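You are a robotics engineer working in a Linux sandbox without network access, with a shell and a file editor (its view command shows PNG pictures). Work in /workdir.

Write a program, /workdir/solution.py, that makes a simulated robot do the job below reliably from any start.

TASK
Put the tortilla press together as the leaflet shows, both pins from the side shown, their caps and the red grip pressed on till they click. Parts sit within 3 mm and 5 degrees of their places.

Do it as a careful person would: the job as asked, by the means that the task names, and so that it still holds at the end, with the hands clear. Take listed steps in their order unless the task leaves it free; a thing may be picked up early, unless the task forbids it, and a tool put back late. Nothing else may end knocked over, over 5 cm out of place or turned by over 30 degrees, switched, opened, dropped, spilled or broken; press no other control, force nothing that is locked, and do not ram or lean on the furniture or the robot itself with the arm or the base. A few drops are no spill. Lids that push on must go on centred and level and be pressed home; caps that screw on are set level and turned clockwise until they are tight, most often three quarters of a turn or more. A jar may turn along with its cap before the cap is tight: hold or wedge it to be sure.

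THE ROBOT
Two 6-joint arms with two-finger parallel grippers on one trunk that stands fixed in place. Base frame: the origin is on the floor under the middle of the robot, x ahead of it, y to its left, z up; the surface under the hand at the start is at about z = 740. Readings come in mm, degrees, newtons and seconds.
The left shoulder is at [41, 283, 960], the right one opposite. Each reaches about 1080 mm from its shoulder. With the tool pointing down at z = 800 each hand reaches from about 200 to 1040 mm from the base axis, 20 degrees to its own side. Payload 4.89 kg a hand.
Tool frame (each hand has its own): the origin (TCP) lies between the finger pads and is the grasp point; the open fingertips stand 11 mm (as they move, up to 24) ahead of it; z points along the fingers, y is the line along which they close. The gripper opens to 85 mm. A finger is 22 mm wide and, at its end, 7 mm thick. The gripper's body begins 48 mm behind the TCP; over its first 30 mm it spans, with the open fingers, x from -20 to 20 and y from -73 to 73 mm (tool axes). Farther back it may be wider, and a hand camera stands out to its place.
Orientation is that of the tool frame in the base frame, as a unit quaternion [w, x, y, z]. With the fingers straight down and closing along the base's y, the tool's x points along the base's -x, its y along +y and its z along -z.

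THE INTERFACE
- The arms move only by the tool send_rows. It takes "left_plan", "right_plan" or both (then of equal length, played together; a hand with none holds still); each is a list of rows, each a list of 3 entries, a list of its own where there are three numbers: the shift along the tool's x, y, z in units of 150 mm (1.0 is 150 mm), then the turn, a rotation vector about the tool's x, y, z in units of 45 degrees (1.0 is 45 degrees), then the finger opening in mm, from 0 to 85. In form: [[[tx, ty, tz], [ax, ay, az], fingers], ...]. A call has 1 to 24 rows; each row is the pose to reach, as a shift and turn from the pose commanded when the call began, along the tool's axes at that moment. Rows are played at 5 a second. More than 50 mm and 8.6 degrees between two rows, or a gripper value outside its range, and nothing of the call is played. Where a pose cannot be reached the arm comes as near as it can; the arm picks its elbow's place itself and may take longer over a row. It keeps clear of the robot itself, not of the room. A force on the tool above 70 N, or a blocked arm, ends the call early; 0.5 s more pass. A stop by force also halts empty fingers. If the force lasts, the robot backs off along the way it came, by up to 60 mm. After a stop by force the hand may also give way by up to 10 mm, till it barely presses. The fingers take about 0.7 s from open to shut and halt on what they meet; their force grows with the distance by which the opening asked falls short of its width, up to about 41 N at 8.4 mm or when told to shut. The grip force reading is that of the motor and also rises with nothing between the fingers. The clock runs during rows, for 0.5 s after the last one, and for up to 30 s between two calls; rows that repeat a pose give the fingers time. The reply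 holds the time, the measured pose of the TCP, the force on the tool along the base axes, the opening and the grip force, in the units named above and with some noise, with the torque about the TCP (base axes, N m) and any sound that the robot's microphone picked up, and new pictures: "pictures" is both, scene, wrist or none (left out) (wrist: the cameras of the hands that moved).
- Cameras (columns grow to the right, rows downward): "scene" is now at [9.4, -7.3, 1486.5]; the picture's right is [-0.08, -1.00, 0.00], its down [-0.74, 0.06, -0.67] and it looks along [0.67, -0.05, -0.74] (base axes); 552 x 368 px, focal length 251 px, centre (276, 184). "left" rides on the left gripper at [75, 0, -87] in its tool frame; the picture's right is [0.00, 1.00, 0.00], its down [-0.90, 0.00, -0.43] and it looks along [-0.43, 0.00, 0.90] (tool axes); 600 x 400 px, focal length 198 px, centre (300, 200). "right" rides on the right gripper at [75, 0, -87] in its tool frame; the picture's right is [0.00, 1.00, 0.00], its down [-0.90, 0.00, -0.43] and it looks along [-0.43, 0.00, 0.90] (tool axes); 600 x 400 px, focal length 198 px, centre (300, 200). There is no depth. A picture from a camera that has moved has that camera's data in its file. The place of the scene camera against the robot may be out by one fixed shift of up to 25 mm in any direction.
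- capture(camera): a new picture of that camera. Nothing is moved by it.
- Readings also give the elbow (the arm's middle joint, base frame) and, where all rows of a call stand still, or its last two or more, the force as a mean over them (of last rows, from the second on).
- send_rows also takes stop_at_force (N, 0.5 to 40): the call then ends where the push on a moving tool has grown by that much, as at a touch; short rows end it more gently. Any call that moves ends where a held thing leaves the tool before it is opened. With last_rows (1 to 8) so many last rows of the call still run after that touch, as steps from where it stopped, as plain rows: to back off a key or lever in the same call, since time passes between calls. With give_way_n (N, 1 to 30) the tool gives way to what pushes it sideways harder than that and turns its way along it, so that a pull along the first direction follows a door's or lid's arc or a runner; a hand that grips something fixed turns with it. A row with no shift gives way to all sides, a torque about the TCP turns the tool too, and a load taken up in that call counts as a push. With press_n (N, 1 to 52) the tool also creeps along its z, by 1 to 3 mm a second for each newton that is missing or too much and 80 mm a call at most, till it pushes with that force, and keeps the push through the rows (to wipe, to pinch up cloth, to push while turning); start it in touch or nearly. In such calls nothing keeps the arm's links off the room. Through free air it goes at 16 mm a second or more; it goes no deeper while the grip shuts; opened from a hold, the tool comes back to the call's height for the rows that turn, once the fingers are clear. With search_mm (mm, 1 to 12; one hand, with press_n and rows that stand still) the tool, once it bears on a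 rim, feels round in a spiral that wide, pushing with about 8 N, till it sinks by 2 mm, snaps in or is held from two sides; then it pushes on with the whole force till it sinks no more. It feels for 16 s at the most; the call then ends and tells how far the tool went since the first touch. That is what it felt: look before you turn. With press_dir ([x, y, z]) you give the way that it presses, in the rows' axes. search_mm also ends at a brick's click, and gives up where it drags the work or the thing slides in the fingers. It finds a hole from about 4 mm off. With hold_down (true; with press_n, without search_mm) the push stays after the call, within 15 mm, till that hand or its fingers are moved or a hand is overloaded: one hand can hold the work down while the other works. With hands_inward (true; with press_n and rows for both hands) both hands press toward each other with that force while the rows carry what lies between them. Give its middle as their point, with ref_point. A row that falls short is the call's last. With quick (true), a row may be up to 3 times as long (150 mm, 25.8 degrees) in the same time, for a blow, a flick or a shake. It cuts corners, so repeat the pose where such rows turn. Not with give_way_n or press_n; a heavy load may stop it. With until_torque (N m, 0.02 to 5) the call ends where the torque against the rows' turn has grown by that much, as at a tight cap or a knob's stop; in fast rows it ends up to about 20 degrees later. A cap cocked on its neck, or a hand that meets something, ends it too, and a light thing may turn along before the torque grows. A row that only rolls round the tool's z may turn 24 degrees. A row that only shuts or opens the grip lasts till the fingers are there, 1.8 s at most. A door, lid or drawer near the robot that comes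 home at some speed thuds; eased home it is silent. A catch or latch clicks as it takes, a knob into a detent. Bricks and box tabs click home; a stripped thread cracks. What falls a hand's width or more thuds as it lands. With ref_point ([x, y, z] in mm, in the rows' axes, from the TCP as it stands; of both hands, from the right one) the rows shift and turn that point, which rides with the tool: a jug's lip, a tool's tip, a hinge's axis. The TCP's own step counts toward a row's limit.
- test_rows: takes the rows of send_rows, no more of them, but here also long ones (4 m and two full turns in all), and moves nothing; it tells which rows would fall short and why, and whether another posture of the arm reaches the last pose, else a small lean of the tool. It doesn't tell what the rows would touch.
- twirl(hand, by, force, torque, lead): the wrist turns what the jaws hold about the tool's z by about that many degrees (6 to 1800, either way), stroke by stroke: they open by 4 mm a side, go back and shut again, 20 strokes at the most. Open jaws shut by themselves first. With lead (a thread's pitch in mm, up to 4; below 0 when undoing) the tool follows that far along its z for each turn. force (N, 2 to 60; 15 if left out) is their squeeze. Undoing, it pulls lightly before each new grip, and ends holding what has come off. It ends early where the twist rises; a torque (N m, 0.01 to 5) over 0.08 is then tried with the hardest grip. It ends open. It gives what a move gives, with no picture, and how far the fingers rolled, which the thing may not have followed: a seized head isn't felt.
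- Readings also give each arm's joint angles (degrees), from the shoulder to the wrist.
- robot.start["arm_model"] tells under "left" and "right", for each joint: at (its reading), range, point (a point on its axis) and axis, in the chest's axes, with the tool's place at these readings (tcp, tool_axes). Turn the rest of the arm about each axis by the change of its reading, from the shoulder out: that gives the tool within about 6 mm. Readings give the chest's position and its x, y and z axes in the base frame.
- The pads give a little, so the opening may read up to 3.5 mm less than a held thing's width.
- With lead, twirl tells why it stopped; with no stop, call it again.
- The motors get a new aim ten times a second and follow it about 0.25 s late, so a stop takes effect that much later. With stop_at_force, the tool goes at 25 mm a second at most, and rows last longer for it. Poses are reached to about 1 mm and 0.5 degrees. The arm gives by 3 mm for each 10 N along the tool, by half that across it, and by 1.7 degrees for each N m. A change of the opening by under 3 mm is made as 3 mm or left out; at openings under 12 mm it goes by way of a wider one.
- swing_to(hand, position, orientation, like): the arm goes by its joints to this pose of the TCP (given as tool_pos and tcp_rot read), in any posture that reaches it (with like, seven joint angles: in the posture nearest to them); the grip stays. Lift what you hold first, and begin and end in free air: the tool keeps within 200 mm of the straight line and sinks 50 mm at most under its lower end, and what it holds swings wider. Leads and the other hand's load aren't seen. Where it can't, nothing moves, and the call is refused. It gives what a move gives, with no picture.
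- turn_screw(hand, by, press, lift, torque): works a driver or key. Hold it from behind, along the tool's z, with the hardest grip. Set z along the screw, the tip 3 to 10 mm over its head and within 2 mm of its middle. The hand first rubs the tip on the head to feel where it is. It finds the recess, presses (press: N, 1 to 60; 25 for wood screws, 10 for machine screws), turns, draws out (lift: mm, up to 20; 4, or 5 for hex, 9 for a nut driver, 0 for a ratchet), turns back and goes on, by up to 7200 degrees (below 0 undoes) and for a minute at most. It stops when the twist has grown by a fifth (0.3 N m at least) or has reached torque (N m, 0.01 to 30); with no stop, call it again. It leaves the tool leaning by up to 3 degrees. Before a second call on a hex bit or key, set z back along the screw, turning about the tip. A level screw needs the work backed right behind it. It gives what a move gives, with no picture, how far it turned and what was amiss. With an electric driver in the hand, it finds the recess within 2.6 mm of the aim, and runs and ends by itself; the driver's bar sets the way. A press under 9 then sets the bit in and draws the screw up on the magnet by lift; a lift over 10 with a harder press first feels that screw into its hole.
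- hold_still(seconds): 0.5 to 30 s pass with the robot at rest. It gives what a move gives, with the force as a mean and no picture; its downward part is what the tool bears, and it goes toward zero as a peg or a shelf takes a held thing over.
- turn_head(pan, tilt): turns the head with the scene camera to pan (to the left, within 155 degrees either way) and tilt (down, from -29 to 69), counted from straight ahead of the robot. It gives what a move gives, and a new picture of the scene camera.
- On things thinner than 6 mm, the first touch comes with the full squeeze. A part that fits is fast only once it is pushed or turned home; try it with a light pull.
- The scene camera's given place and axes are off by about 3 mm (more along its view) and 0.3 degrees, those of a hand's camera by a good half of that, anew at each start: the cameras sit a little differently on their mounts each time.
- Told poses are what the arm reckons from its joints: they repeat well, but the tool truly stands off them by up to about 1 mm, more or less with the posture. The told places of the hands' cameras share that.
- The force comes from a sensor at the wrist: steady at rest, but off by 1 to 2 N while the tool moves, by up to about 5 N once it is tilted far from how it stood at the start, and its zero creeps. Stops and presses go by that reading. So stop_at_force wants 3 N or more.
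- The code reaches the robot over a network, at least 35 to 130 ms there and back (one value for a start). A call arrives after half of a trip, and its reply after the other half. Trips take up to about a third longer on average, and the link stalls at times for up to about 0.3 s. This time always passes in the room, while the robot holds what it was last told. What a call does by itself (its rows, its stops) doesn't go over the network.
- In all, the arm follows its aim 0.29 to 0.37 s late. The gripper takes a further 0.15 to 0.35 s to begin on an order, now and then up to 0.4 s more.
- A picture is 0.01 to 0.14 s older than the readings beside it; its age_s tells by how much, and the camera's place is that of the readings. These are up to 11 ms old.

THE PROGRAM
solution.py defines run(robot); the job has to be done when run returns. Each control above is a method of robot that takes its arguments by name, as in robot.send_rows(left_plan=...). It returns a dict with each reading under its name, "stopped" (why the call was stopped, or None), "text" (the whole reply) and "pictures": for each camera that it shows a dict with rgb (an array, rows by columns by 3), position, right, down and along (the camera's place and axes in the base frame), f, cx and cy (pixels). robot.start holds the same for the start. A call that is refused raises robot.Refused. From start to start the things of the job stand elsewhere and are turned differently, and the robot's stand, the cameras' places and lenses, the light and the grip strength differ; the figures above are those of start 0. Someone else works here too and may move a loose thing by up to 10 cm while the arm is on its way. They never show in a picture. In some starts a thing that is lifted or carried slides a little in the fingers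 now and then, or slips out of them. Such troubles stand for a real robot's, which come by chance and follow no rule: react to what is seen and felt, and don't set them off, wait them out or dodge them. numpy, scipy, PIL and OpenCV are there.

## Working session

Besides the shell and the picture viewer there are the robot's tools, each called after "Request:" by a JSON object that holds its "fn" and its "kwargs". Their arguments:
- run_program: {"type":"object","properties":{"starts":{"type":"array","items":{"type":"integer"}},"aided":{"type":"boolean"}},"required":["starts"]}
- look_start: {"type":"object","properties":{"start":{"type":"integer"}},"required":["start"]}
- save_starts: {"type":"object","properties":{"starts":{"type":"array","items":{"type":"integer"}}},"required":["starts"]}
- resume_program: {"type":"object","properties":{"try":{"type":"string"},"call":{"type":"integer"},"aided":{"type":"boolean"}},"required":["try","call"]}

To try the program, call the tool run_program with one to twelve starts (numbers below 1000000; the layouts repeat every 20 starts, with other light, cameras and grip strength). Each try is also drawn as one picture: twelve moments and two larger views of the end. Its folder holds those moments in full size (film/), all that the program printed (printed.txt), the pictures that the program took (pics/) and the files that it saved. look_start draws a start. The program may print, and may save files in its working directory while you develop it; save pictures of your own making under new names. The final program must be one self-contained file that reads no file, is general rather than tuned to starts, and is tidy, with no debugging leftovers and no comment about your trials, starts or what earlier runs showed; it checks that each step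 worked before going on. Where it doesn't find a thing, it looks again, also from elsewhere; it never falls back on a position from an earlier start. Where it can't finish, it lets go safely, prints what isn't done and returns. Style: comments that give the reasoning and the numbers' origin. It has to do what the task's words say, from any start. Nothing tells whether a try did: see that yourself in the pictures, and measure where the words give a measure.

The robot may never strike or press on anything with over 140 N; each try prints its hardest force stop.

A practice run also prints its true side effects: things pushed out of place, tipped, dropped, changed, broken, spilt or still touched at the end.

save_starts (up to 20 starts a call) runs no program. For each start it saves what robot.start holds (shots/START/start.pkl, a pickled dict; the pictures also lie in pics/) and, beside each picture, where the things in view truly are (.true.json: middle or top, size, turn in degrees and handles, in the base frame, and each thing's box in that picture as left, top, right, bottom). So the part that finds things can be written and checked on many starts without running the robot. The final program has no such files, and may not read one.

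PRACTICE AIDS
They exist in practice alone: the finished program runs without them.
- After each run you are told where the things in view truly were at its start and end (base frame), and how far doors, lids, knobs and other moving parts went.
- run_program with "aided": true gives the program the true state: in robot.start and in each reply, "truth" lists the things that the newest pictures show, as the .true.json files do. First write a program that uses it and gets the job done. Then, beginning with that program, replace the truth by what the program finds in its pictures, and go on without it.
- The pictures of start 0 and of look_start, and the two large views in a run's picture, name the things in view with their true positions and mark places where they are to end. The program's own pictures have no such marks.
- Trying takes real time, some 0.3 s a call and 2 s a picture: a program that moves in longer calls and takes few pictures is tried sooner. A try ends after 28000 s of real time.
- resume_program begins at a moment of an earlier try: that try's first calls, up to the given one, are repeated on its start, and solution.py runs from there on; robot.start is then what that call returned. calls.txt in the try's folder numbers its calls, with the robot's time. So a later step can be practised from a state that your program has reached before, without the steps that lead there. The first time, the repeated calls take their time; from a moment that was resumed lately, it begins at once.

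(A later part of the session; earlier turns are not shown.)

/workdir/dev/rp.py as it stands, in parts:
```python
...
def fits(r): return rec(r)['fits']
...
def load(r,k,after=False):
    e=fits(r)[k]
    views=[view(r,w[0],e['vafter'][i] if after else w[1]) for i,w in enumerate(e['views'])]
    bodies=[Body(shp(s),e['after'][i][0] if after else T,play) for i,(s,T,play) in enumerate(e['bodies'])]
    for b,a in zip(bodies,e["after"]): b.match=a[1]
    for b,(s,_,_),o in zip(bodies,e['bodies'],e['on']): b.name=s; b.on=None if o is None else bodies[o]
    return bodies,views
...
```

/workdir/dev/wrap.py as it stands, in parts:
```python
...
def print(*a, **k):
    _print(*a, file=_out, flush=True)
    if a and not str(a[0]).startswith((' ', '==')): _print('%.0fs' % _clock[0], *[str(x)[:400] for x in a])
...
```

```bash
cd /workdir && sed -n 1,330p src/e_job.py
```

```text
# ------------------------------------------------------------------ the parts

class Part:
    """A kind of part.

    axis:   its length, in its frame; the six-sided parts lie along x.
    grasp:  the tool's pose on it; `side` tells the hand, and `widths` the least and most finger gap on it.
    rests:  how it may lie, over the table and but for a turn about the vertical.
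    turns:  the turns about the vertical that a rough look can't tell apart.
    play:   how far it may shift and turn on its seat.
    """

    def __init__(self, name, shape, axis, side, grasp, widths, rests, turns=(0, 180), play=(2, 1, 0.6, 15, 1.5, 1.5)):
        self.name, self.shape, self.axis, self.side, self.grasp = name, shape, axis, side, grasp
        self.widths, self.rests, self.turns, self.play = widths, rests, turns, play
        self.six_sided = axis is X
        self.middle = (shape.pieces[0].min(0) + shape.pieces[0].max(0)) / 2
        self.ends = axis * (shape.corners.min(0), shape.corners.max(0))


# With the TCP 18 mm over a part's axis the fingertips end 6 mm under it, clear of what it lies on.
# The pin is held well back on its head, so that the fingers don't meet the fork before it is home.
# The lever lies on its board (22 mm) and the pins on their rest (15 mm), or else on the table.
THE_BASE = Part("base", BASE, Y, None, None, (44, 44), [pose()])
THE_PLATE = Part("plate", PLATE, Y, "left", upright((0, 0, 31), 270), (12, 12), [pose(), pose(23 * Z)],
                 turns=(0,), play=(1, 1, 0.2, 0, 0, 1.5))
THE_LEVER = Part("lever", LEVER, Y, "right", upright((0, -87, 18), 90), (14, 16), [pose(22 * Z), pose(10 * Z, X)],
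                 play=(1, 1, 0.2, 0.1, 0, 1))
THE_PIN = Part("pin", PIN, X, "right", upright((12, 0, 18), 180), (16, 18.5), [pose(15 * Z), pose(8 * Z, -5 * Y)])
THE_CAP = Part("cap", CAP, X, "left", upright((5, 0, 17.5), 0), (16, 18.5), [pose(8 * Z)], range(0, 360, 45))
THE_CAP_ON_END = Part("cap", CAP_ON_END, Z, "left", upright((0, -5, 26), 270), (16, 18.5), [pose()], (0, 20, 40))
THE_GRIP = Part("grip", GRIP, X, "right", upright((5, 0, 18), 0), (23, 26.6), [pose(11.5 * Z)])

# In the leaflet's order: each part with its seat in the base's frame.
SEATS = {"plate": (THE_PLATE, pose(23 * Z)),
         "plate's pin": (THE_PIN, pose(LOW + 22 * X)),
         "plate's cap": (THE_CAP, pose(LOW - 31 * X, 180 * Z)),
         "lever": (THE_LEVER, pose(TALL)),
         "lever's pin": (THE_PIN, pose(TALL + 22 * X)),
         "lever's cap": (THE_CAP, pose(TALL - 31 * X, 180 * Z)),
         "grip": (THE_GRIP, pose(TALL - 200 * Y, -90 * Z))}

TABLE = 740         # the table's height, as the task tells it
CRUISE = 115        # the TCP over the table on the way: what it holds then clears the tall fork (68 mm)
SHAKE = (0.3, 0.3, 0.3, 0.05, 0.05, 0.05)       # the play of one hand's pictures against each other


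def elbow_room(base, point):
    """How far a point lies outside the disc and the circles round the forks; those are widened by the pins,
    and the tall one's also by the spread of the fingers' links at its height."""
    local = carry(inv(base), point)[:2]
    return min(norm(local - middle[:2]) - radius for middle, radius in ((0 * Z, 83), (LOW, 45), (TALL, 65)))


def pusher(T, lean):
    """The tool that pushes with its shut fingertips on the origin of T, along T's -x.

    It leans back, out of the other hand's way; its camera is then on top and looks along the push.
    """
    return T @ pose(turn=lean * Y) @ upright((0, 0, 0), 180) @ pose((-9.5, 0, -22.5))


# ------------------------------------------------------------------ the job

class Job:
    def __init__(self, robot):
        self.left, self.right = Hand(robot, "left"), Hand(robot, "right")
        self.left.other, self.right.other = self.right, self.left
        self.hands = {"left": self.left, "right": self.right}
        self.base = None        # the base's pose as last seen
        self.placed = False     # whether it stands where it can be worked on
        self.mounted = {}       # by name: where a part was last seen on the press, in the base's frame
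        self.fast = set()       # the names of the parts that a click has fastened
        self.handled = None     # the name of the part that was last taken
        self.jammed = None      # the same, if that part would not go on
        self.clicks = 0         # the clicks that had been heard by then
        self.source = None      # where that part first lay
        self.lost = set()       # the kinds of parts of which one has gone astray
        self.visited = []       # where parts were sought; a second visit there has to wait its turn
        self.stray = None       # a place that the press has to make room at
        self.closeups = []      # the newest pictures of the press
        self.overview, self.emptied = [], []        # pictures of the table, and places in them that are bare by now
        self.tries = collections.Counter()

    # ---- getting about

    def travel(self, hand, goal, opening=None):
        """Go to a goal, over all that stands on the table unless the goal is close by."""
        hand.opening = hand.opening if opening is None else opening
        if norm((goal - hand.aim)[:2, 3]) < 20:
            hand.move(goal)
        else:
            height = max(TABLE + CRUISE, goal[2, 3])
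            hand.move(raised(hand.aim, max(height - hand.aim[2, 3], 0)), raised(goal, height - goal[2, 3]), goal)

    def park(self, hand):
        self.travel(hand, upright((480, 340 * hand.outward, TABLE + 200)))

    def look_down(self, hand, point, camera_side=180):
        """A picture from 150 mm over a point, or from as near as the arm gets without a full stretch."""
        out = point[:2] - hand.shoulder
        place = hand.shoulder + out * min(860 / norm(out), 1)
        self.travel(hand, upright((*place, TABLE + 150), camera_side), 85)
        return hand.look()

    def close_on(self, hand, part, tool, room):
        """Come down on a part with this much room beside each finger, and shut them on it."""
        self.travel(hand, tool @ pose(-30 * Z), part.widths[1] + 2 * room)
        # A touch up to 12 mm early may be the board that the part has come to lie on.
        if hand.move(tool, touch=5) and hand.T[2, 3] - tool[2, 3] > 12:
            raise Trouble(f"the fingers met something at the {part.name}")
        hand.grip(0)
        if not part.widths[0] - 2 < hand.gap < part.widths[1] + 2:
            raise Trouble(f"the fingers missed the {part.name}")

    def let_go(self, hand):
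        hand.grip(min(hand.gap + 12, 85))
        hand.move(raised(hand.aim, 30), step=15)

    def recover(self):
        """Lay what is held back where it came from, open the fingers and lift the hands."""
        for hand, _ in itertools.product(self.hands.values(), range(2)):    # twice, in case of a stop
            with contextlib.suppress(Trouble):
                if hand.part:
                    tool = self.source @ inv(hand.held)
                    with contextlib.suppress(Trouble):      # then it is set down where the hand is
                        self.travel(hand, raised(tool, 25))
                    hand.move(raised(hand.aim, tool[2, 3] - 12 - hand.aim[2, 3]), touch=4)
                if hand.opening == 0 and hand.gap > 5:
                    self.let_go(hand)
                self.park(hand)

    # ---- looking

    def calibrate(self, hand):
        """Calibrate a camera, with the pads in front of bare table."""
        results = []
        for x, y, side in ((380, 200, 180), (380, 330, 180), (420, 250, 180 + 90 * hand.outward)):
            self.travel(hand, upright((x, y * hand.outward, TABLE + 130), side), 85)
            results.append(hand.find_mount())
            if results[-1][0] > 0.7:
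                break
        match, mount = max(results, key=lambda r: r[0])
        if match < 0.3:
            raise Trouble(f"the {hand.side} camera does not show its fingers")
        hand.mount, hand.calibrated = mount, True

    def survey(self):
        """Picture the whole table from above the leaflet's top (265 mm), each time from other places."""
        x, y = ((0, 0), (-20, 60), (10, -40))[self.tries["survey"] % 3]
        self.tries["survey"] += 1
        self.overview, self.emptied = [], []
        for ahead in (470, 650, 830):
            for hand in self.hands.values():
                self.travel(hand, upright((ahead + x, (210 + y) * hand.outward, TABLE + 290)), 85)
            self.overview += [hand.look() for hand in self.hands.values()]

    def press(self, slack=1.5):
        """The base and what is on it, as bodies by name."""
        if self.base is None:
            return {}
        base = Body(BASE, self.base, (slack, slack, 0.6, 0.1, 0.1, slack / 2))
        return {"base": base} | {name: Body(SEATS[name][0].shape, self.base @ T, SEATS[name][0].play, base)
                                 for name, T in self.mounted.items()}

    def covers(self, points):
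        """Whether the press stands over any of these points."""
        eye = points.mean(0) + 2000 * Z
        return any((body.shape.hit(carry(inv(body.T), eye), (points - eye) @ body.T[:3, :3]) < 1).any()
                   for body in self.press().values())

    def refine(self, part, guess, views, turns):
        """The best fit of a part near a guess, out of its ways of resting and these turns about its middle.

        One that went astray may also lie aslant on something else; it takes several views to tell that.
        """
        def best(starts, play, reach):
            bodies = [Body(part.shape, T, play) for T in starts]
            for body in bodies:
                fit([body], [copy.copy(view) for view in views], reach, self.press().values())
                if self.covers(carry(raised(body.T, 5), [part.middle])):    # there it could not have been seen
                    body.found = body.match = 0
            return max(bodies, key=lambda b: b.found)

        middle, starts = carry(guess, part.middle), []
        for rest, turn in itertools.product(part.rests, turns):
            T = pose(TABLE * Z, (heading(guess) + turn) * Z) @ rest
            # Along the line of sight the outline stays where it is.
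            ray, shift = middle - views[0].T[:3, 3], middle - carry(T, part.middle)
            starts.append(pose(shift - ray * shift[2] / ray[2]) @ T)
        resting = best(starts, (8, 8, 0.5, 0.1, 0.1, 15), 6)
        if part not in self.lost or len(views) == 1:
            return resting
        play = 10 * np.r_[1, 1, 1, 1 - part.axis * (part is not THE_PLATE)]     # a bar's roll doesn't show
        aslant = best([guess], play, 12)
        aslant = best([aslant.T @ pose(part.middle, turn * Z) @ pose(-part.middle) for turn in turns], play, 12)
        return aslant if aslant.found > 1.15 * resting.found else resting

    def recognise(self, part, views, around, radius):
        """The likeliest pose of a loose part, or None, with its merit (search score and match, up to 2)."""
        guesses, found = [], [(0, None)]
        lifts = (15, 30, 45) if part in self.lost and len(views) > 1 else ()
        for rest in part.rests + [raised(part.rests[0], lift) for lift in lifts]:
            guesses += views[0].search(part.shape, raised(rest, TABLE), around, radius, self.press().values())
        for score, T in sorted(guesses, key=lambda g: -g[0])[:6]:
            middle = carry(T, part.middle)
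            gone = views[0] in self.overview and any(norm(middle - place) < 25 for place in self.emptied)
            if not gone and self.hands[part.side or "left"].arm(upright(middle))[1] < 1100:
                body = self.refine(part, T, views, part.turns)
                if score + body.match > 0.65 and body.match > 0.2:
                    visits = sum(norm(middle - place) < 40 for place in self.visited) * (radius > 110)
                    found.append(((score + body.match) / (1 + visits / 3), body.T))
        return max(found, key=lambda f: f[0])

    def spot(self, part):
        """Roughly where a loose part lies, by the overview; one that went astray may also lie on the press."""
        found = [self.recognise(part, [view], view.T[:3, 3] + 130 * X, 330) for view in self.overview]
        if part in self.lost and self.base is not None:
            found.append(self.recognise(part, self.closeups, self.base[:3, 3], 130))
        _, T = max(found, key=lambda f: f[0])
        if T is None:
            raise Trouble(f"no {part.name} is in sight")
        return T

    def find(self, hand, part):
        """Exactly where a loose part lies: from two places above it, and then from just over its grasp."""
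        around = carry(self.spot(part), part.middle)
        views = [self.look_down(hand, around + y * hand.outward * Y) for y in (60, -20)][::-1]
        _, T = self.recognise(part, views, around, 110)
        self.visited.append(around)
        if T is not None and part in self.lost:
            T = self.refine(part, T, views, range(0, 360, 12)).T
        for _ in range(3):
            if T is None:
                break
            self.travel(hand, self.tool_on(hand, T @ self.grasp_for(part, T)[0]) @ pose(-45 * Z), 60)
            views.append(hand.look(SHAKE))
            body = self.refine(part, T, views, [turn for turn in part.turns if turn % 90 == 0])
            if part is THE_CAP:
                standing = self.refine(THE_CAP_ON_END, pose(T[:3, 3]), views, THE_CAP_ON_END.turns)
                if standing.match > body.match:
                    self.tip_over(hand, standing.T[:3, 3])
                    raise Trouble("the cap stood on its end")
            # If it was moved in the meantime, the older pictures still fit but the newest doesn't.
            still = Body(part.shape, body.T, (1, 1, 0.3, 0.1, 0.1, 1))
            fit([still], [copy.copy(views[-1])], 3, self.press().values())
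            change, T = twist(inv(T) @ body.T), body.T
            if min(body.match, still.match) < 0.3:
                break
            if norm(change[:3]) < 8 and norm(change[3:]) < 20:
                return T
        raise Trouble(f"the {part.name} is not where it was")

    def tip_over(self, hand, place):
        """Set a standing cap down at a slant of 62 degrees; it falls onto its side from 47 on."""
        self.close_on(hand, THE_CAP_ON_END, pose(place) @ THE_CAP_ON_END.grasp, room=8)
        slanted = pose(place + 8.5 * Z, -62 * X) @ pose(-8.5 * Z) @ THE_CAP_ON_END.grasp
        hand.move(raised(hand.aim, 50), raised(slanted, 50))
        hand.move(slanted, touch=3)
        self.let_go(hand)

    def inspect(self, hand):
        """Look down on both forks and fit the whole press; see if the part last handled is on it."""
        self.park(hand.other)
        views = self.closeups = []
        for y in (15, 135):
            self.travel(hand, self.base @ upright((0, y, CRUISE + 10), 270), 85)
            views.append(hand.look(SHAKE))
        name, fits = self.handled, []
        # A pin or the grip may have been left part way on.
        for out in (0, 15, 30) if name and SEATS[name][0] in (THE_PIN, THE_GRIP) else (0,):
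            if name:
                self.mounted[name] = SEATS[name][1] @ pose(out * X)
            fits.append(self.press(slack=8))
            fit(list(fits[-1].values()), [copy.copy(view) for view in views], 14)
            if fits[-1][name or "base"].match > 0.6:
                break
        bodies = max(fits, key=lambda f: f[name or "base"].match)
        base = bodies.pop("base")
        if base.match < 0.3:
            self.base = None
            raise Trouble("the base is not where it was")
        self.base = flat(base.T, TABLE)
        for name, body in bodies.items():
            # The base's bare disc passes for up to half of the plate's outline.
            if body.match > (0.6 if name == "plate" else 0.3):
                self.mounted[name] = flat(inv(base.T) @ body.T, SEATS[name][1][2, 3])
            elif name not in self.fast or body.match < 0.2:
                del self.mounted[name]
                self.fast.discard(name)

    def off(self, name):
        """By how much a part's ends are off their places: the most along the base's x, and along its y."""
        part, seat = SEATS[name]
        if name not in self.mounted:
            return np.full(2, np.inf)
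        return np.abs(carry(self.mounted[name], part.ends) - carry(seat, part.ends)).max(0)[:2]

    def sight(self, hand, watched):
        """Measure how the part lies in the fingers, and the press beside it in the same pictures.

        The hand's own camera looks down on both; the other one, if it watches, adds the heights.
        """
        part = hand.part
        views = [hand.look()] + ([hand.other.look((1.5, 1.5, 1.5, 0.15, 0.15, 0.15))] if watched else [])
        bodies = self.press()
        # A six-sided part is taken across its corners; a smaller gap tells that it has rolled onto its flats.
        roll = pose(turn=30 * X * (part.six_sided and hand.gap < np.mean(part.widths)))
        # The pads leave it free to slide between them. Only a pin is held so far from its centre of mass
        # that it may also swing about the line that they close along.
        axes, swings = np.abs(hand.held[:3, :3].T), (0, -15, -30, 15) if part is THE_PIN else (0,)
        play = np.r_[axes @ (4, 0.4, 4 if watched else 2), axes @ (8 if watched else 0.5, 1 + 9 * any(swings), 0.8)]
        tries = []
        for x, z, swing in [(0, 0, swing) for swing in swings] + [(0, 6, 0), (0, -6, 0), (-7, 0, 0), (7, 0, 0)]:
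            slid = pose((x, 0, 18 + z), swing * Y) @ pose(-18 * Z)
            tries.append(Body(part.shape, hand.T @ slid @ hand.held @ roll, play))
            fit(tries[-1:], [copy.copy(view) for view in views], 8, bodies.values())
            if tries[-1].match > 0.7:
                break
        held = max(tries, key=lambda b: b.match + 0.1 * (b is tries[0]))
        fit([held, *bodies.values()], views, 5)
        if held.match < 0.3:
            raise Trouble(f"the {part.name} does not lie in the fingers as it should")
        if max(body.match for body in bodies.values()) < 0.3:
            raise Trouble("the base is not where it was")
        self.base = flat(bodies["base"].T, TABLE)
        hand.held = inv(hand.T) @ (level(held.T) if part.six_sided else held.T)
        return bodies

    # ---- the base
```

```bash
cd /workdir && sed -n 331,700p src/e_job.py
```

```text
    def find_base(self):
        """Find the base in the overview; once the plate hides it, by the plate."""
        self.base = None
        if "plate" in self.mounted:
            self.base = pose((*self.spot(THE_PLATE)[:2, 3], TABLE), -90 * Z)
        else:
            self.placed = False
            self.base = flat(self.spot(THE_BASE), TABLE)

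    def clearance(self):
        """A function that tells how far points on the table lie from all things but the base."""
        xs, ys = np.arange(200, 1000, 4.), np.arange(-400, 400, 4.)
        shadow = Body(Shape("any", turned(Z, (0, 95), (23, 95)), box(-34, 34, -126, 128, 0, 70)), self.base)
        charts = [view.chart("any", xs, ys, TABLE, [shadow]) for view in self.overview]
        taken = np.fmin.reduce(charts)
        local = carry(inv(self.base), np.stack(np.meshgrid(xs, ys, [TABLE], indexing="ij"), -1)[:, :, 0])
        taken = np.where(np.isnan(taken), norm(local, axis=-1) > 200, taken > 0.6)
        distance = 4 * ndimage.distance_transform_edt(~ndimage.binary_opening(taken, np.ones((2, 2))))
        return lambda p: ndimage.map_coordinates(distance, [(p[..., 0] - xs[0]) / 4, (p[..., 1] - ys[0]) / 4], order=1)

    def work_place(self):
        """Where to put the base: the straight slide and the turn on the spot that keep it best clear of all."""
        clear = self.clearance()
        # Circles (middle, radius) that cover the base with the fingers on a fork, and the hands' lanes to the low fork.
        body = np.array([[0, 0, 0, 83], [0, -95, 0, 36], [0, 97, 0, 36]])
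        lanes = np.array([[x, -99, 0, 20] for x in (-100, -60, 60, 100, 125)])

        def room(T, circles):
            return (clear(carry(T, circles[:, :3])) - circles[:, 3]).min()

        turn, plans = wrap(-90 - heading(self.base)), []
        for x, y in itertools.product(range(475, 641, 15), range(-105, 106, 15)):
            shift = np.r_[(x, y) - self.base[:2, 3], 0]
            slide = min(room(pose(t * shift) @ self.base, body) + 20 * (1 - t) for t in np.linspace(0.15, 1, 10))
            spin = min(room(pose(shift) @ self.base @ pose(turn=t * turn * Z), body) for t in np.linspace(0, 1, 13))
            there = pose((x, y, TABLE), -90 * Z)
            work = room(there, np.vstack([body, lanes]))
            crowding = 0 if self.stray is None else max(60 - elbow_room(there, self.stray), 0)
            merit = min(slide, spin, work, 30) + min(work, 60) / 5 - np.hypot(x - 540, y) / 30 - 3 * crowding
            plans.append((merit, x, y))
        return np.array([*max(plans)[1:], TABLE])

    def drag(self, hand, shift, turn):
        """Slide the base and turn it, by the cheeks of a fork that has no pin yet, or else by the lever."""
        holds = [(THE_BASE, hole) for hole, pin in ((LOW, "plate's pin"), (TALL, "lever's pin"))
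                 if pin not in self.mounted] or [(THE_LEVER, TALL + (0, -35, 18))]
        ways = []
        for (part, point), side in itertools.product(holds, (90, 270)):
            path = [pose(t * shift) @ self.base @ pose(turn=t * turn * Z) @ upright(point, side)
                    for t in np.linspace(0, 1, 8)]
            wrist = np.abs(np.unwrap([hand.wrist(T) for T in path], period=360)).max()
            stretch = max(hand.arm(T)[1] for T in path)
            # Within the arm's means, the fork that leads is best: the base then trails behind it.
            lead = (path[0] - self.base)[:3, 3] @ shift / 30
            ways.append((100 * (max(wrist - 168, 0) + max(stretch - 880, 0)) + wrist - lead, part, path))
        _, part, path = min(ways, key=lambda w: w[0])
        self.close_on(hand, part, path[0], room=11)
        hand.move(*path[1:])
        self.let_go(hand)

    def place_base(self):
        """Slide the base (2 kg, nothing to lift it by) in front of the robot, with the tall fork away from it.

        There the right hand reaches the pins' side of both forks, and the left hand the caps' side. The
        fork creeps out of the pads by an eighth of the way, so it is taken anew after 55 mm or 30 degrees.
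        """
        goal, facing = self.work_place(), heading(self.base)
        hand = self.left if self.base[1, 3] > 0 else self.right
        self.park(hand.other)
        for _ in range(24):
            if self.mounted:
                self.inspect(hand)
            else:
                around, self.base = self.base[:3, 3], None
                merit, T = self.recognise(THE_BASE, [self.look_down(hand, around, heading(hand.aim))], around, 110)
                if merit < 0.8:
                    raise Trouble("the base is not where it was")
                self.base = flat(T, TABLE)
            shift = goal - self.base[:3, 3]
            facing = -90 if norm(shift) < 35 else facing
            turn = wrap(facing - heading(self.base))
            if norm(shift) < 20 and abs(turn) < 6:
                self.placed = True
                return
            shift, turn = shift * min(55 / norm(shift), 1), np.clip(turn, -30, 30)
            self.drag(hand, shift, turn)
            self.base = pose(shift) @ self.base
        raise Trouble("the base does not follow the hand")

    # ---- putting together

    def make_room(self, place, why):
        self.placed, self.stray = False, place
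        raise Trouble(why)

    def grasp_for(self, part, T):
        """A grasp on a part, and room beside each finger, that keep the gripper off the press."""
        for room, shift in itertools.product((8, 4), (0, 25, -25, 50, -50) if part is THE_LEVER else (0,)):
            grasp, gap = pose(shift * Y) @ part.grasp, part.widths[1] + 2 * room
            points = np.vstack([((p[:, None] + p) / 2).reshape(-1, 3) for p in pads(gap) + linkage(gap)])
            if not self.covers(carry(raised(T @ grasp, 4), points)):
                return grasp, room
        if T[2, 3] < TABLE + 20:
            self.make_room(carry(T, part.middle), f"the {part.name} lies too near the press")
        return part.grasp, 4

    def tool_on(self, hand, tool):
        """A tool pose kept short of the wrist's stop: the fingers turn the part the rest of the way."""
        wrist = hand.wrist(tool)
        return tool @ pose(turn=(wrist - np.clip(wrist, -171, 171)) * Z)

    def take(self, name):
        """Pick a part up, from its seat if it lies there amiss, or else from where it is found."""
        part = SEATS[name][0]
        hand = self.hands[part.side]
        self.park(hand.other)
        if name in self.mounted:
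            T, grasp, room = self.base @ self.mounted.pop(name), part.grasp, 8
        else:
            self.tries[name] += 1
            if self.tries[name] > 1:
                self.lost.add(part)
            T = self.find(hand, part)
            grasp, room = self.grasp_for(part, T)
            self.source = self.source if name == self.handled else T
        self.handled, self.jammed, self.clicks = name, None, hand.clicks
        self.close_on(hand, part, self.tool_on(hand, T @ grasp), room)
        hand.part, hand.held = part, inv(grasp)
        self.emptied.append(carry(T, part.middle))
        # An end that has slid under the disc (radius 83, 18 mm up) is drawn out first, no farther than need be.
        low = [p * (1, 1, 0) for p in carry(T, part.shape.corners) - self.base[:3, 3] if p[2] < 18]
        if low and norm(inmost := min(low, key=norm)) < 83:
            hand.move(pose(inmost * (88 / norm(inmost) - 1)) @ hand.aim, step=5)
        # The lever's bar is 16 mm wide and 14 mm high: the gap tells if it has fallen onto its side.
        return self.hand_over(hand) if part is THE_LEVER and hand.gap < 15 else hand

    def hand_over(self, giver):
        """Give the lever a quarter roll: the other hand takes it by its other faces, 50 mm from the first."""
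        taker, given = giver.other, inv(giver.held)
        grasp = pose((50 if given[1, 3] < -75 else -50) * Y) @ given
        meeting = pose((490, 0, TABLE + 200), 90 * Z)
        tool = meeting @ pose(turn=45 * taker.outward * Y) @ grasp
        self.travel(giver, meeting @ pose(turn=45 * giver.outward * Y) @ given)
        self.travel(taker, tool @ pose(-60 * Z), 36)
        taker.move(tool, touch=5)
        taker.grip(0)
        if taker.gap < 15:
            raise Trouble("the other hand missed the lever")
        taker.part, taker.held = THE_LEVER, inv(grasp)
        giver.grip(36)
        giver.move(giver.aim @ pose(-60 * Z))
        self.park(giver)
        return taker

    def lay_in(self, name):
        """Lay the plate or the lever on the press, with its eye between its fork's cheeks."""
        hand, seat = self.take(name), SEATS[name][1]
        for _ in range(3):
            # 28 mm up, the eye is just over the cheeks.
            self.travel(hand, raised(self.base @ seat @ inv(hand.held), 28))
            tool = self.sight(hand, watched=False)["base"].T @ seat @ inv(hand.held)
            hand.move(raised(tool, 26))
            hand.move(raised(tool, -8), touch=4)
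            if hand.T[2, 3] - tool[2, 3] < 12:      # on top of a cheek it would be 21
                return self.let_go(hand)
        raise Trouble(f"the {name}'s eye does not enter the fork")

    def touch_with(self, hand, T, lean):
        """Bring the shut fingertips up against the origin of T, along its -x."""
        self.travel(hand, pusher(T @ pose(15 * X), lean), 0)
        hand.move(pusher(T, lean), touch=4)

    def slide_on(self, name, guide, way, short):
        """Slide a pin, a cap or the grip along its axis to its seat on the part `guide`.

        It engages `way` mm before its seat, and is on if it gets to within `short` mm of it. The other
        hand watches from the side; under a cap it backs the pin's head as well.
        """
        (part, seat), begun = SEATS[name], name in self.mounted
        target = self.base @ seat
        hand = self.take(name)

        def tool(*place, turn=0):
            return target @ pose(place, turn * Z) @ inv(hand.held)

        if begun:
            hand.move(tool(way + 5, 0, 0), step=8)
        if part is THE_PIN:
            self.travel(hand.other, pusher(target @ pose(-72 * X, 180 * Z), 50), 0)
        elif part is THE_CAP:
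            self.touch_with(hand.other, self.base @ SEATS[guide][1] @ pose(17 * X), 50)
        else:
            self.travel(hand.other, pusher(target @ pose((10, -75, 0), -90 * Z), 50), 0)
        watching = hand.other.aim
        # The pin is shown to the watching hand aslant and clear of the fork, so that any sag shows.
        place, turn = ((way + 30, 0, 10), 50) if part is THE_PIN else ((way + 16, 0, 0), 0)
        self.travel(hand, tool(*place, turn=turn))
        # A part finds its way in from 2 mm off, but the grip from only 1 mm too low.
        for y, z in ((0, 0.3), (0, 1.8), (1.8, 0.3), (-1.8, 0.3), (0, -1.5)):
            guided = self.sight(hand, watched=True)[guide].T
            target = level(guided @ (inv(SEATS[guide][1]) if guide in SEATS else np.eye(4)) @ seat)
            if part is THE_PIN:     # the pin's hand would meet the watching one with its camera
                hand.other.move(watching @ pose(-110 * Z))
            hand.move(tool(place[0], y, z), tool(way + 5, y, z), step=15)
            if hand.feel(tool(0, y, z)) < short:
                return self.let_go(hand)
            hand.move(tool(place[0], y, z), tool(*place, turn=turn), step=8)
            hand.other.move(watching)
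        self.jammed = name
        raise Trouble(f"the {name} does not go on")

    def press_home(self, name, backing, lean):
        """Push a cap or the grip on till it clicks, against the other hand at `backing` (base's frame).

        The base alone would slide at 7 N. The arms give by 3 mm for each 10 N, so each step of 1.5 mm
        adds 5 N; a push fit takes 45 N at most.
        """
        part = SEATS[name][0]
        hand = self.hands[part.side]
        ways = {}
        for h, T in ((hand, self.mounted[name] @ pose(part.ends[1])), (hand.other, backing)):
            self.touch_with(h, self.base @ T, lean)
            ways[h] = -(self.base @ T)[:3, 0]
        starts, rest = {h: h.aim for h in ways}, {h: h.force for h in ways}
        for step in np.arange(1.5, 30, 1.5):
            if hand.clicks > self.clicks or max((rest[h] - h.force) @ way for h, way in ways.items()) > 54:
                break
            play({h: [pose(step * way) @ starts[h]] * 2 for h, way in ways.items()})
        play({h: h.route([pose(-8 * way) @ starts[h]], 4) for h, way in ways.items()})
        if hand.clicks == self.clicks:
            raise Trouble(f"the {name} did not click")
        self.fast |= set(itertools.takewhile(lambda n: n != name, SEATS)) | {name}

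    def centre(self, name):
        """The hinges have play, 2.5 degrees either way: shutting the fingers on a part sets it straight."""
        part, seat = SEATS[name]
        hand = self.hands[part.side]
        self.park(hand.other)
        self.close_on(hand, part, self.base @ seat @ part.grasp, room=14)
        self.let_go(hand)

    def next_step(self):
        """The first thing in the leaflet's order that the last inspection found wanting."""
        def crooked(leaf, held_by):
            # Half the task's 3 mm at first; then more, so that a bias of the pictures can't hold the job up.
            return self.off(held_by)[0] > 1.5 + 0.5 * self.tries[self.centre, held_by]

        for leaf in ("plate", "lever"):
            pin, cap = f"{leaf}'s pin", f"{leaf}'s cap"
            if cap not in self.fast:
                # The pin's tip draws an eye into line from 2.2 mm off; otherwise the eye is laid anew.
                if pin not in self.mounted and (self.jammed == pin or (self.off(leaf) > (6, 2.2)).any()):
                    return self.lay_in, leaf
                if cap in self.mounted:
                    return self.press_home, cap, SEATS[pin][1] @ pose(17 * X), 50
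                if self.off(pin)[0] > 10:
                    return self.slide_on, pin, "base", 55, 8
                return self.slide_on, cap, pin, 11, 3
            if self.handled == cap and crooked(leaf, leaf):
                return self.centre, leaf
        if "grip" not in self.mounted:
            return self.slide_on, "grip", "lever", 50, 25
        if "grip" not in self.fast:
            return self.press_home, "grip", pose((0, 115, 48), 90 * Z), 15
        if crooked("lever", "grip"):
            return self.centre, "grip"
        return None

    def work(self):
        """Carry on with the job from whatever state it is in."""
        for hand in self.hands.values():
            if not hand.calibrated:
                self.calibrate(hand)
        self.survey()
        if self.base is None or not (self.placed or self.mounted):
            self.find_base()
        if not self.placed:
            self.place_base()
            self.survey()
        while True:
            self.inspect(self.hands[SEATS[self.handled or "plate"][0].side])
            step = self.next_step()
            if step is None or self.tries[step[:2]] == 8:
                return
            self.tries[step[:2]] += 1
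            if self.tries[step[:2]] == 6:
                self.make_room(self.base[:3, 3], f"the {step[1]} may lie under the press")
            step[0](*step[1:])


def run(robot):
    job = Job(robot)
    for _ in range(24):
        try:
            job.work()
            break
        except Trouble as trouble:
            print(f"Looking again: {trouble}.")
            job.recover()
    job.recover()
    # The grip hides the lever's end, and tells for it.
    undone = [name for name in SEATS if name not in job.fast or name != "lever" and job.off(name).max() > 3]
    print("Not done: " + ", ".join(undone) + "." if undone else "The press is put together.")
```

```bash
cd /workdir && cat dev/wrap.py && cat dev/drops.py && ls shots shots/0 shots/0/pics runs | head -150 && cat shots/0/pics/000_scene.true.json | head -c 3000
```

```text
# ---- development wrapper (not part of the final program)
import pickle, sys, traceback, time
np.set_printoptions(precision=1, suppress=True, linewidth=200)
_out = open('log.txt', 'w'); _print = print
def print(*a, **k):
    _print(*a, file=_out, flush=True)
    if a and not str(a[0]).startswith((' ', '==')): _print('%.0fs' % _clock[0], *[str(x)[:400] for x in a])
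_n = [0]; _truth = {}; _clock = [0]; _calls = [0]
_KEY = {id(BASE): ('press base', [0, 1, 34]), id(PLATE): ('press plate', [0, -13, 13.5]), id(LEVER): ('press lever', [0, -102.5, 0]),
        id(PIN): ('hinge pin', [-19, 0, 0]), id(CAP): ('pin cap', [0, 0, 0]), id(GRIP): ('lever grip', [0, 0, 0])}
class _Robot:
    def __init__(s, r): s.r = r; s.start = r.start; s.Refused = r.Refused
    def capture(s, camera):
        r = s.r.capture(camera=camera); _n[0] += 1; _calls[0] += 1
        p = r['pictures'][camera]; p['n'] = _n[0]; p['truth'] = r.get('truth') or []
        cv2.imwrite('v%03d.png' % _n[0], p['rgb'][..., ::-1])
        return r
    def send_rows(s, **k):
        _calls[0] += 1
        r = s.r.send_rows(**k); _clock[0] = r['clock']
        extra = [l for l in r['text'].split('\n') if not l.startswith(('left_', 'right_', 'chest', 'head pan', 'clock', 'stopped in row')) and 'joints allow' not in l and 'mean' not in l]
        who = sys._getframe(2).f_code.co_name
        if who == 'feel' and not r['stopped'] and not extra:
            L = sys._getframe(2).f_locals; h = L['self']; f = np.array(r[h.side + '_ft_force']) - L['rest']; w = L['way']
            _feel.append('%.0f(%.0f %.0f %.0f)' % (L['left'], -f @ w, f @ np.cross(Z, w), f[2]) if norm(f) > 2 else '.')
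        elif r['stopped'] or extra or k.get('stop_at_force') or who in ('grip', 'press_home'):
            print('   %.0fs #%d' % (r['clock'], _calls[0]), sys._getframe(3).f_code.co_name if who in ('move', 'grip') else who, *['%s %s F %s gap %s' % (h[0], np.array(r[h + '_tool_pos']), np.array(r[h + '_ft_force']), r[h + '_finger_gap']) for h in ('left', 'right') if h + '_plan' in k],
                  'TOUCH' if r['stopped'] and 'as was asked;' in r['stopped'] else (r['stopped'] or ''), extra or '')
        return r
_feel = []; _hf = Hand.feel
def _hfeel(s, goal):
    _feel.clear(); r = None
    try: r = _hf(s, goal); return r
    finally: print('  feel', ''.join(x if x == '.' else ' ' + x + ' ' for x in _feel), 'short', r and round(r, 1), 'aside', (s.T - goal)[:3, 3])
Hand.feel = _hfeel
_vinit = View.__init__
def _v(s, picture, *a, **k):
    _vinit(s, picture, *a, **k); s.n = picture.get('n'); s.truth = picture.get('truth', [])
    _views[s.n] = [s.n, s.T, s.play, [(_sh(h), h.T) for h in s.hiders], s.f, s.truth]
View.__init__ = _v; _views = {}
def _cmp(b, views):
    if id(b.shape) not in _KEY: return ''
    name, c0 = _KEY[id(b.shape)]; c = carry(b.T, c0)
    ts = [t for v in views for t in v.truth if t['name'] == name]
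    if not ts: return '%s %.2f at %s' % (name.split()[-1], b.match, c) + (' h %.1f' % heading(b.T) if b.shape is BASE else '')
    t = min(ts[::-1], key=lambda t: norm(c - t['centre']))
    return '%s %.2f e %s %.1f t%d' % (name.split()[-1], b.match, c - t['centre'], wrap(heading(b.T) - t['yaw']), t['tilt'])
_fit = fit; _log = []
def _sh(b): return _KEY[id(b.shape)][0] if id(b.shape) in _KEY else (b.shape.colour, b.shape.pieces)
def fit(bodies, views, reach=8, scenery=()):
    rec = dict(who=[sys._getframe(i).f_code.co_name for i in (1, 2)], reach=reach, bodies=[[_sh(b), b.T, b.play] for b in bodies],
               on=[bodies.index(b.on) if b.on in bodies else None for b in bodies], views=[[v.n, v.T, v.play, None, v.f] for v in views])
    _fit(bodies, views, reach, scenery)
    rec['after'] = [(b.T, b.match) for b in bodies]; rec['vafter'] = [v.T for v in views]; _log.append(rec)
    if rec['who'][0] in ('inspect', 'find_base', 'find') or rec['who'][0] == 'sight' and reach == 5:
        print('  fit', len(_log) - 1, rec['who'][0], [v.n for v in views], ' | '.join(_cmp(b, views) for b in bodies))
_refine = Job.refine
def _r(s, part, guess, views, turns):
    k = len(_log); b = _refine(s, part, guess, views, turns)
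    if sys._getframe(1).f_code.co_name != 'recognise':
        print('  refine', k, [v.n for v in views], _cmp(b, views), np.array([100 * r['after'][0][1] for r in _log[k:k + 5]]).astype(int), 'slant %.0f' % np.degrees(np.arccos(min(b.T[2, 2], 1))))
    return b
Job.refine = _r
_rec = Job.recognise
def _rc(s, part, views, around, radius):
    m, T = _rec(s, part, views, around, radius)
    if radius < 200 or m > .6: print('  recognise', [v.n for v in views], '%.2f' % m, '' if T is None else _cmp(Body(part.shape, T), views))
    return m, T
Job.recognise = _rc
_sight = Job.sight
def _s(s, hand, *a, **k):
    r = _sight(s, hand, *a, **k); print('  slid', twist(hand.held @ hand.part.grasp), 'gap', hand.gap); return r
Job.sight = _s
_gf = Job.grasp_for
def _g(s, part, T):
    r = _gf(s, part, T)
    if r[1] != 8 or np.abs(r[0] - part.grasp).max() > 0: print('  grasp', r[0][:3, 3], r[1])
    return r
Job.grasp_for = _g
_cal = Hand.find_mount
def _c(s):
    r = _cal(s); print('  mount', s.side, '%.2f' % r[0], r[1][:3, 3]); return r
Hand.find_mount = _c
_wp = Job.work_place
def _w(s):
    r = _wp(s); print('  work place', r, 'from', s.base[:3, 3], heading(s.base)); return r
Job.work_place = _w
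_ns = Job.next_step
def _nx(s):
    r = _ns(s); print('  off', *['%s %s' % (n, s.off(n)) for n in s.mounted])
    print('==', r and (r[0].__name__, r[1]), '%.0fs #%d cpu %.0f' % (_clock[0], _calls[0], time.process_time())); return r
Job.next_step = _nx
_run = run
def run(robot):
    try: _run(_Robot(robot))
    except Exception: print(traceback.format_exc()[-380:])
    finally: pickle.dump(dict(fits=_log, views=_views), open('fits.pkl', 'wb'))

# ---- development only: open the fingers on the way, to practise picking dropped parts up again
_rng = [None]; _dropped = {}; _play0 = play; _jobs = []
_ji = Job.__init__
def _jinit(s, robot):
    _ji(s, robot); _jobs.append(s); _rng[0] = np.random.default_rng(int(robot.start['pictures']['left']['rgb'].sum()))
Job.__init__ = _jinit
def play(paths, touch=None):
    hand, path = next(iter(paths.items())); name = _jobs[0].handled
    if hand.part and len(path) > 8 and name not in _dropped:
        _dropped[name] = _rng[0].random() < _P.get(hand.part.name, .6)
        if _dropped[name]:
            k = int(_rng[0].integers(1, len(path) - 1))
            _play0({hand: path[:k]}); hand.opening, hand.part = hand.gap + 14, None
            _play0({hand: path[k:k + 4]}); print('  DROP', name, 'row', k, 'of', len(path), hand.T[:3, 3])
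            hand.grip(0)
            raise Trouble('[test] dropped the ' + name)
    return _play0(paths, touch)
_P = {}
runs:
002_start7
003_start0
004_start0
005_start0
006_start0
007_start0
008_start0
009_start0
010_start0
011_start0
012_start0
013_start1
013_start2
013_start3
013_start4
013_start5
013_start7
014_start1
014_start4
015_start3
016_start7
017_start1
017_start2
017_start7
017_start9
018_start7
019_start26
019_start28
019_start30
019_start31
019_start32
019_start33
019_start34
019_start35
019_start36
019_start37
019_start38
019_start39
020_start36
021_start26
022_start26
023_start40
023_start41
023_start42
023_start43
023_start44
023_start45
023_start46
023_start47
023_start48
023_start49
023_start50
023_start51
024_start41
024_start42
024_start43
024_start44
024_start45
024_start46
024_start47
024_start48
024_start49
024_start50
024_start51
025_start41

shots:
0
1
10
11
12
13
14
15
16
17
18
19
2
3
4
5
6
7
8
9

shots/0:
pics
start.pkl

shots/0/pics:
000_left.json
000_left.png
000_left.true.json
000_right.json
000_right.png
000_right.true.json
000_scene.json
000_scene.png
000_scene.true.json
{"time_s": 0.0, "things": [{"name": "press base", "centre": [723.0, -45.0, 774.0], "size": [166.0, 230.0, 68.0], "yaw": -83.0, "tilt": 0, "foot_top_z": [740.0, 808.0], "box": [256, 144, 297, 192]}, {"name": "press plate", "centre": [723.0, 215.0, 753.0], "size": [166.0, 192.0, 27.0], "yaw": 17.0, "tilt": 0, "foot_top_z": [740.0, 767.0], "box": [188, 162, 236, 193]}, {"name": "press lever", "centre": [581.0, -316.0, 762.0], "size": [22.0, 20.0, 225.0], "yaw": -19.0, "tilt": 90, "foot_top_z": [752.0, 772.0], "box": [322, 183, 385, 200]}, {"name": "hinge pin", "centre": [788.0, -256.0, 755.0], "size": [16.0, 18.0, 72.0], "yaw": -99.0, "tilt": 90, "foot_top_z": [747.0, 763.0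], "box": [316, 155, 334, 159]}, {"name": "hinge pin", "centre": [838.0, -263.0, 755.0], "size": [16.0, 18.0, 72.0], "yaw": -99.0, "tilt": 90, "foot_top_z": [747.0, 763.0], "box": [316, 147, 333, 152]}, {"name": "lever grip", "centre": [785.0, -377.0, 752.0], "size": [23.0, 27.0, 70.0], "yaw": 147.0, "tilt": 90, "foot_top_z": [740.0, 763.0], "box": [348, 149, 358, 163]}, {"name": "pin cap", "centre": [548.0, 320.0, 748.0], "size": [16.0, 18.0, 17.0], "yaw": 114.0, "tilt": 90, "foot_top_z": [740.0, 756.0]}, {"name": "pin cap", "centre": [773.0, 411.0, 748.0], "size": [16.0, 18.0, 17.0], "yaw": 65.0, "tilt": 90, "foot_top_z": [740.0, 756.0]}, {"name": "narrow drying board", "centre": [578.0, -323.0, 747.0], "size": [260.0, 75.0, 15.0], "yaw": -109.0, "tilt": 0, "foot_top_z": [740.0, 755.0], "box": [317, 182, 390, 211]}, {"name": "pin rest", "centre": [813.0, -259.0, 746.0], "size": [90.0, 100.0, 12.0], "yaw": -99.0, "tilt": 0, "foot_top_z": [740.0, 752.0], "box": [313, 147, 335, 164]}, {"name": "instruction leaflet", "centre": [961.0, 312.0, 873.0], "size": [420.0, 193.0, 265.0], "yaw": -95.0, "tilt": 0, "foot_top_z": [740.0, 1005.0], "box": [132, 79, 243, 154]}]}
```

```bash
cd /workdir && ls runs/024_start41 | head -30; ls runs/024_start41 | wc -l; ls pics | head; for i in $(seq 0 19); do python - <<EOF
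import json
t=[x for x in json.load(open('shots/$i/pics/000_scene.true.json'))['things'] if 'leaflet' in x['name']]
print($i, [(x['centre'],x['size'],x['yaw'],x.get('box')) for x in t])
EOF
done; ls tmp | head -100
```

```text
calls.txt
film
film.png
fits.pkl
log.txt
pics
printed.txt
solution.py
v001.png
v002.png
v003.png
v004.png
v005.png
v006.png
v007.png
v008.png
v009.png
v010.png
v011.png
v012.png
v013.png
v014.png
v015.png
v016.png
v017.png
v018.png
v019.png
v020.png
v021.png
v022.png
201
0 [([961.0, 312.0, 873.0], [420.0, 193.0, 265.0], -95.0, [132, 79, 243, 154])]
1 [([958.0, 266.0, 873.0], [420.0, 193.0, 265.0], -89.0, [147, 85, 251, 158])]
2 [([981.0, 419.0, 873.0], [420.0, 193.0, 265.0], -109.0, [214, 123, 291, 193])]
3 []
4 [([890.0, 353.0, 873.0], [420.0, 193.0, 265.0], -94.0, [132, 71, 249, 154])]
5 []
6 [([915.0, 288.0, 873.0], [420.0, 193.0, 265.0], -83.0, [182, 60, 285, 136])]
7 [([892.0, 127.0, 873.0], [420.0, 193.0, 265.0], -92.0, [170, 77, 284, 160])]
8 [([890.0, 162.0, 873.0], [420.0, 193.0, 265.0], -85.0, [164, 67, 275, 152])]
9 []
10 [([1028.0, 239.0, 873.0], [420.0, 193.0, 265.0], -88.0, [170, 100, 259, 165])]
11 [([869.0, 276.0, 873.0], [420.0, 193.0, 265.0], -86.0, [167, 93, 262, 160])]
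12 []
13 []
14 [([939.0, 227.0, 873.0], [420.0, 193.0, 265.0], -109.0, [214, 61, 310, 153])]
15 []
16 [([945.0, 256.0, 873.0], [420.0, 193.0, 265.0], -88.0, [97, 60, 219, 158])]
17 [([848.0, 330.0, 873.0], [420.0, 193.0, 265.0], -81.0, [77, 75, 226, 180])]
18 []
19 [([978.0, 104.0, 873.0], [420.0, 193.0, 265.0], -98.0, [184, 75, 278, 146])]
a.png
b.png
camv.py
clr.py
col.py
cover.py
ed.py
episodes.py
ev.py
exp.py
feat.py
inhand.py
l2.py
l3.py
leaf.py
lev.py
loose.py
m0.png
m1.png
mont.py
moved.py
ms.py
new.txt
o.png
o1.txt
o2.txt
old.txt
pin.py
resight.py
resight23.py
respot.py
sh.py
show.py
sights.txt
src_v1
src_v19
src_v23
st.py
t1.py
t2.py
t3.py
t4.py
t5.py
tf.py
vt23.py
```

```bash
cd /workdir && cat tmp/leaf.py; cat tmp/sh.py; python - <<'EOF'
import cv2, numpy as np, glob, pickle
# survey pictures (third row) of the 20 layouts
runs={}
for d in sorted(glob.glob('runs/019_*')+glob.glob('runs/023_*')+glob.glob('runs/024_*')):
    runs[int(d.split('start')[1])%20]=d
print(sorted(runs))
d=runs[1]
P=pickle.load(open(d+'/fits.pkl','rb'))
for n,v in list(P['views'].items())[:12]:
    print(n, v[1][:3,3].round(0), [ (t['name'],t['centre'],t['yaw']) for t in v[5] if 'leaf' in t['name']])
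EOF
```

```text
import json,pickle,numpy as np,cv2
tiles=[]
for s in range(20):
    st=pickle.load(open(f'shots/{s}/start.pkl','rb'))
    th=None
    for c in ['scene','left','right']:
        for t in json.load(open(f'shots/{s}/pics/000_{c}.true.json'))['things']:
            if 'leaflet' in t['name']: th=t
    if th is None: continue
    y=np.radians(th['yaw']); ex=np.array([np.cos(y),np.sin(y),0]); ey=np.array([-np.sin(y),np.cos(y),0])
    c=np.array(th['centre'])-ey*29
    up=ey*np.sin(np.radians(27))+np.array([0,0,np.cos(np.radians(27))])
    u,v=np.meshgrid(np.arange(-220,220,1.),np.arange(160,-160,-1.))
    P=c+u[...,None]*ex+v[...,None]*up
    row=[]
    for cam in ['left']:
        p=st['pictures'][cam]; d=P-p['position']; z=d@p['along']
        mx=(p['cx']+p['f']*(d@p['right'])/z).astype('f4'); my=(p['cy']+p['f']*(d@p['down'])/z).astype('f4')
        im=cv2.remap(p['rgb'],mx,my,cv2.INTER_CUBIC)[140:]
        im=np.clip(im*1.4,0,255).astype('u1')
        cv2.putText(im,str(s),(5,25),0,0.8,(255,0,0),2); row.append(im)
    tiles.append(np.hstack(row))
while len(tiles)%4: tiles.append(tiles[0]*0)
cv2.imwrite('tmp/a.png',np.vstack([np.hstack(tiles[i:i+4]) for i in range(0,len(tiles),4)])[...,::-1])
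import cv2,numpy as np,sys
# usage: sh.py cols scale run.start:n,n,...
ims=[]
for a in sys.argv[3:]:
    r,ns=a.split(':'); r,s=r.split('.')
    for n in ns.split(','):
        i=cv2.imread('/workdir/runs/%03d_start%s/v%03d.png'%(int(r),s,int(n))); i=cv2.resize(i,None,fx=float(sys.argv[2]),fy=float(sys.argv[2]),interpolation=cv2.INTER_AREA if float(sys.argv[2])<1 else cv2.INTER_CUBIC)
        cv2.putText(i,'%s.%s v%s'%(r,s,n),(4,14),0,.5,(255,255,255)); ims.append(i)
c=int(sys.argv[1]); ims+=[ims[0]*0]*(-len(ims)%c)
cv2.imwrite('/workdir/tmp/a.png',np.vstack([np.hstack(ims[i:i+c]) for i in range(0,len(ims),c)]))
[0, 1, 2, 3, 4, 5, 6, 7, 8, 9, 10, 11, 12, 13, 14, 15, 16, 17, 18, 19]
1 [ 75.   0. -86.] []
2 [ 75.   1. -88.] []
3 [ 75.   1. -88.] []
4 [ 75.   1. -88.] []
5 [ 399.  211. 1115.] []
6 [ 398. -209. 1116.] []
7 [ 579.  210. 1116.] [('instruction leaflet', [958.0, 266.0, 873.0], -89.0)]
8 [ 577. -209. 1115.] [('instruction leaflet', [958.0, 266.0, 873.0], -89.0)]
9 [ 758.  210. 1115.] [('instruction leaflet', [958.0, 266.0, 873.0], -89.0)]
10 [ 756. -211. 1115.] [('instruction leaflet', [958.0, 266.0, 873.0], -89.0)]
11 [ 507. -109.  976.] []
12 [486. -54. 975.] []
```

```bash
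cd /workdir && cat > tmp/leaf2.py <<'EOF'
import cv2, numpy as np, glob, pickle
runs={}
for d in sorted(glob.glob('runs/019_*')+glob.glob('runs/023_*')+glob.glob('runs/024_*')):
    runs[int(d.split('start')[1])%20]=d
tiles=[]
for s in range(20):
    d=runs[s]; P=pickle.load(open(d+'/fits.pkl','rb'))
    best=None
    for n,v in P['views'].items():
        ths=[t for t in v[5] if 'leaf' in t['name']]
        if not ths: continue
        th=ths[0]
        y=np.radians(th['yaw']); ex=np.array([np.cos(y),np.sin(y),0]); ey=np.array([-np.sin(y),np.cos(y),0])
        c=np.array(th['centre'])-ey*29
        up=ey*np.sin(np.radians(27))+np.array([0,0,np.cos(np.radians(27))])
        u,w=np.meshgrid(np.arange(-220,220,.5),np.arange(160,-160,-.5))
        Q=c+u[...,None]*ex+w[...,None]*up
        T=v[1]; q=(Q-T[:3,3])@T[:3,:3]
        mx=(299.5+v[4]*q[...,0]/q[...,2]).astype('f4'); my=(199.5+v[4]*q[...,1]/q[...,2]).astype('f4')
        ok=(mx>0)&(mx<600)&(my>0)&(my<400)&(q[...,2]>0)
        area=np.abs(np.gradient(mx,axis=1)*np.gradient(my,axis=0)-np.gradient(mx,axis=0)*np.gradient(my,axis=1))
        sc=np.mean(ok*np.minimum(area,.3)**.3)
        if best is None or sc>best[0]: best=(sc,n,mx,my)
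    im=cv2.remap(cv2.imread(d+'/v%03d.png'%best[1]),best[2],best[3],cv2.INTER_CUBIC)
    im=cv2.resize(im,None,fx=.5,fy=.5,interpolation=cv2.INTER_AREA)
    im=np.clip(im*(220/np.percentile(im,95)),0,255).astype('u1')
    cv2.putText(im,'%d v%d'%(s,best[1]),(5,25),0,0.8,(0,0,255),2); tiles.append(im)
cv2.imwrite('tmp/a.png',np.vstack([np.hstack(tiles[i:i+4]) for i in range(0,len(tiles),4)]))
EOF
python tmp/leaf2.py
```

```text
(no output)
```

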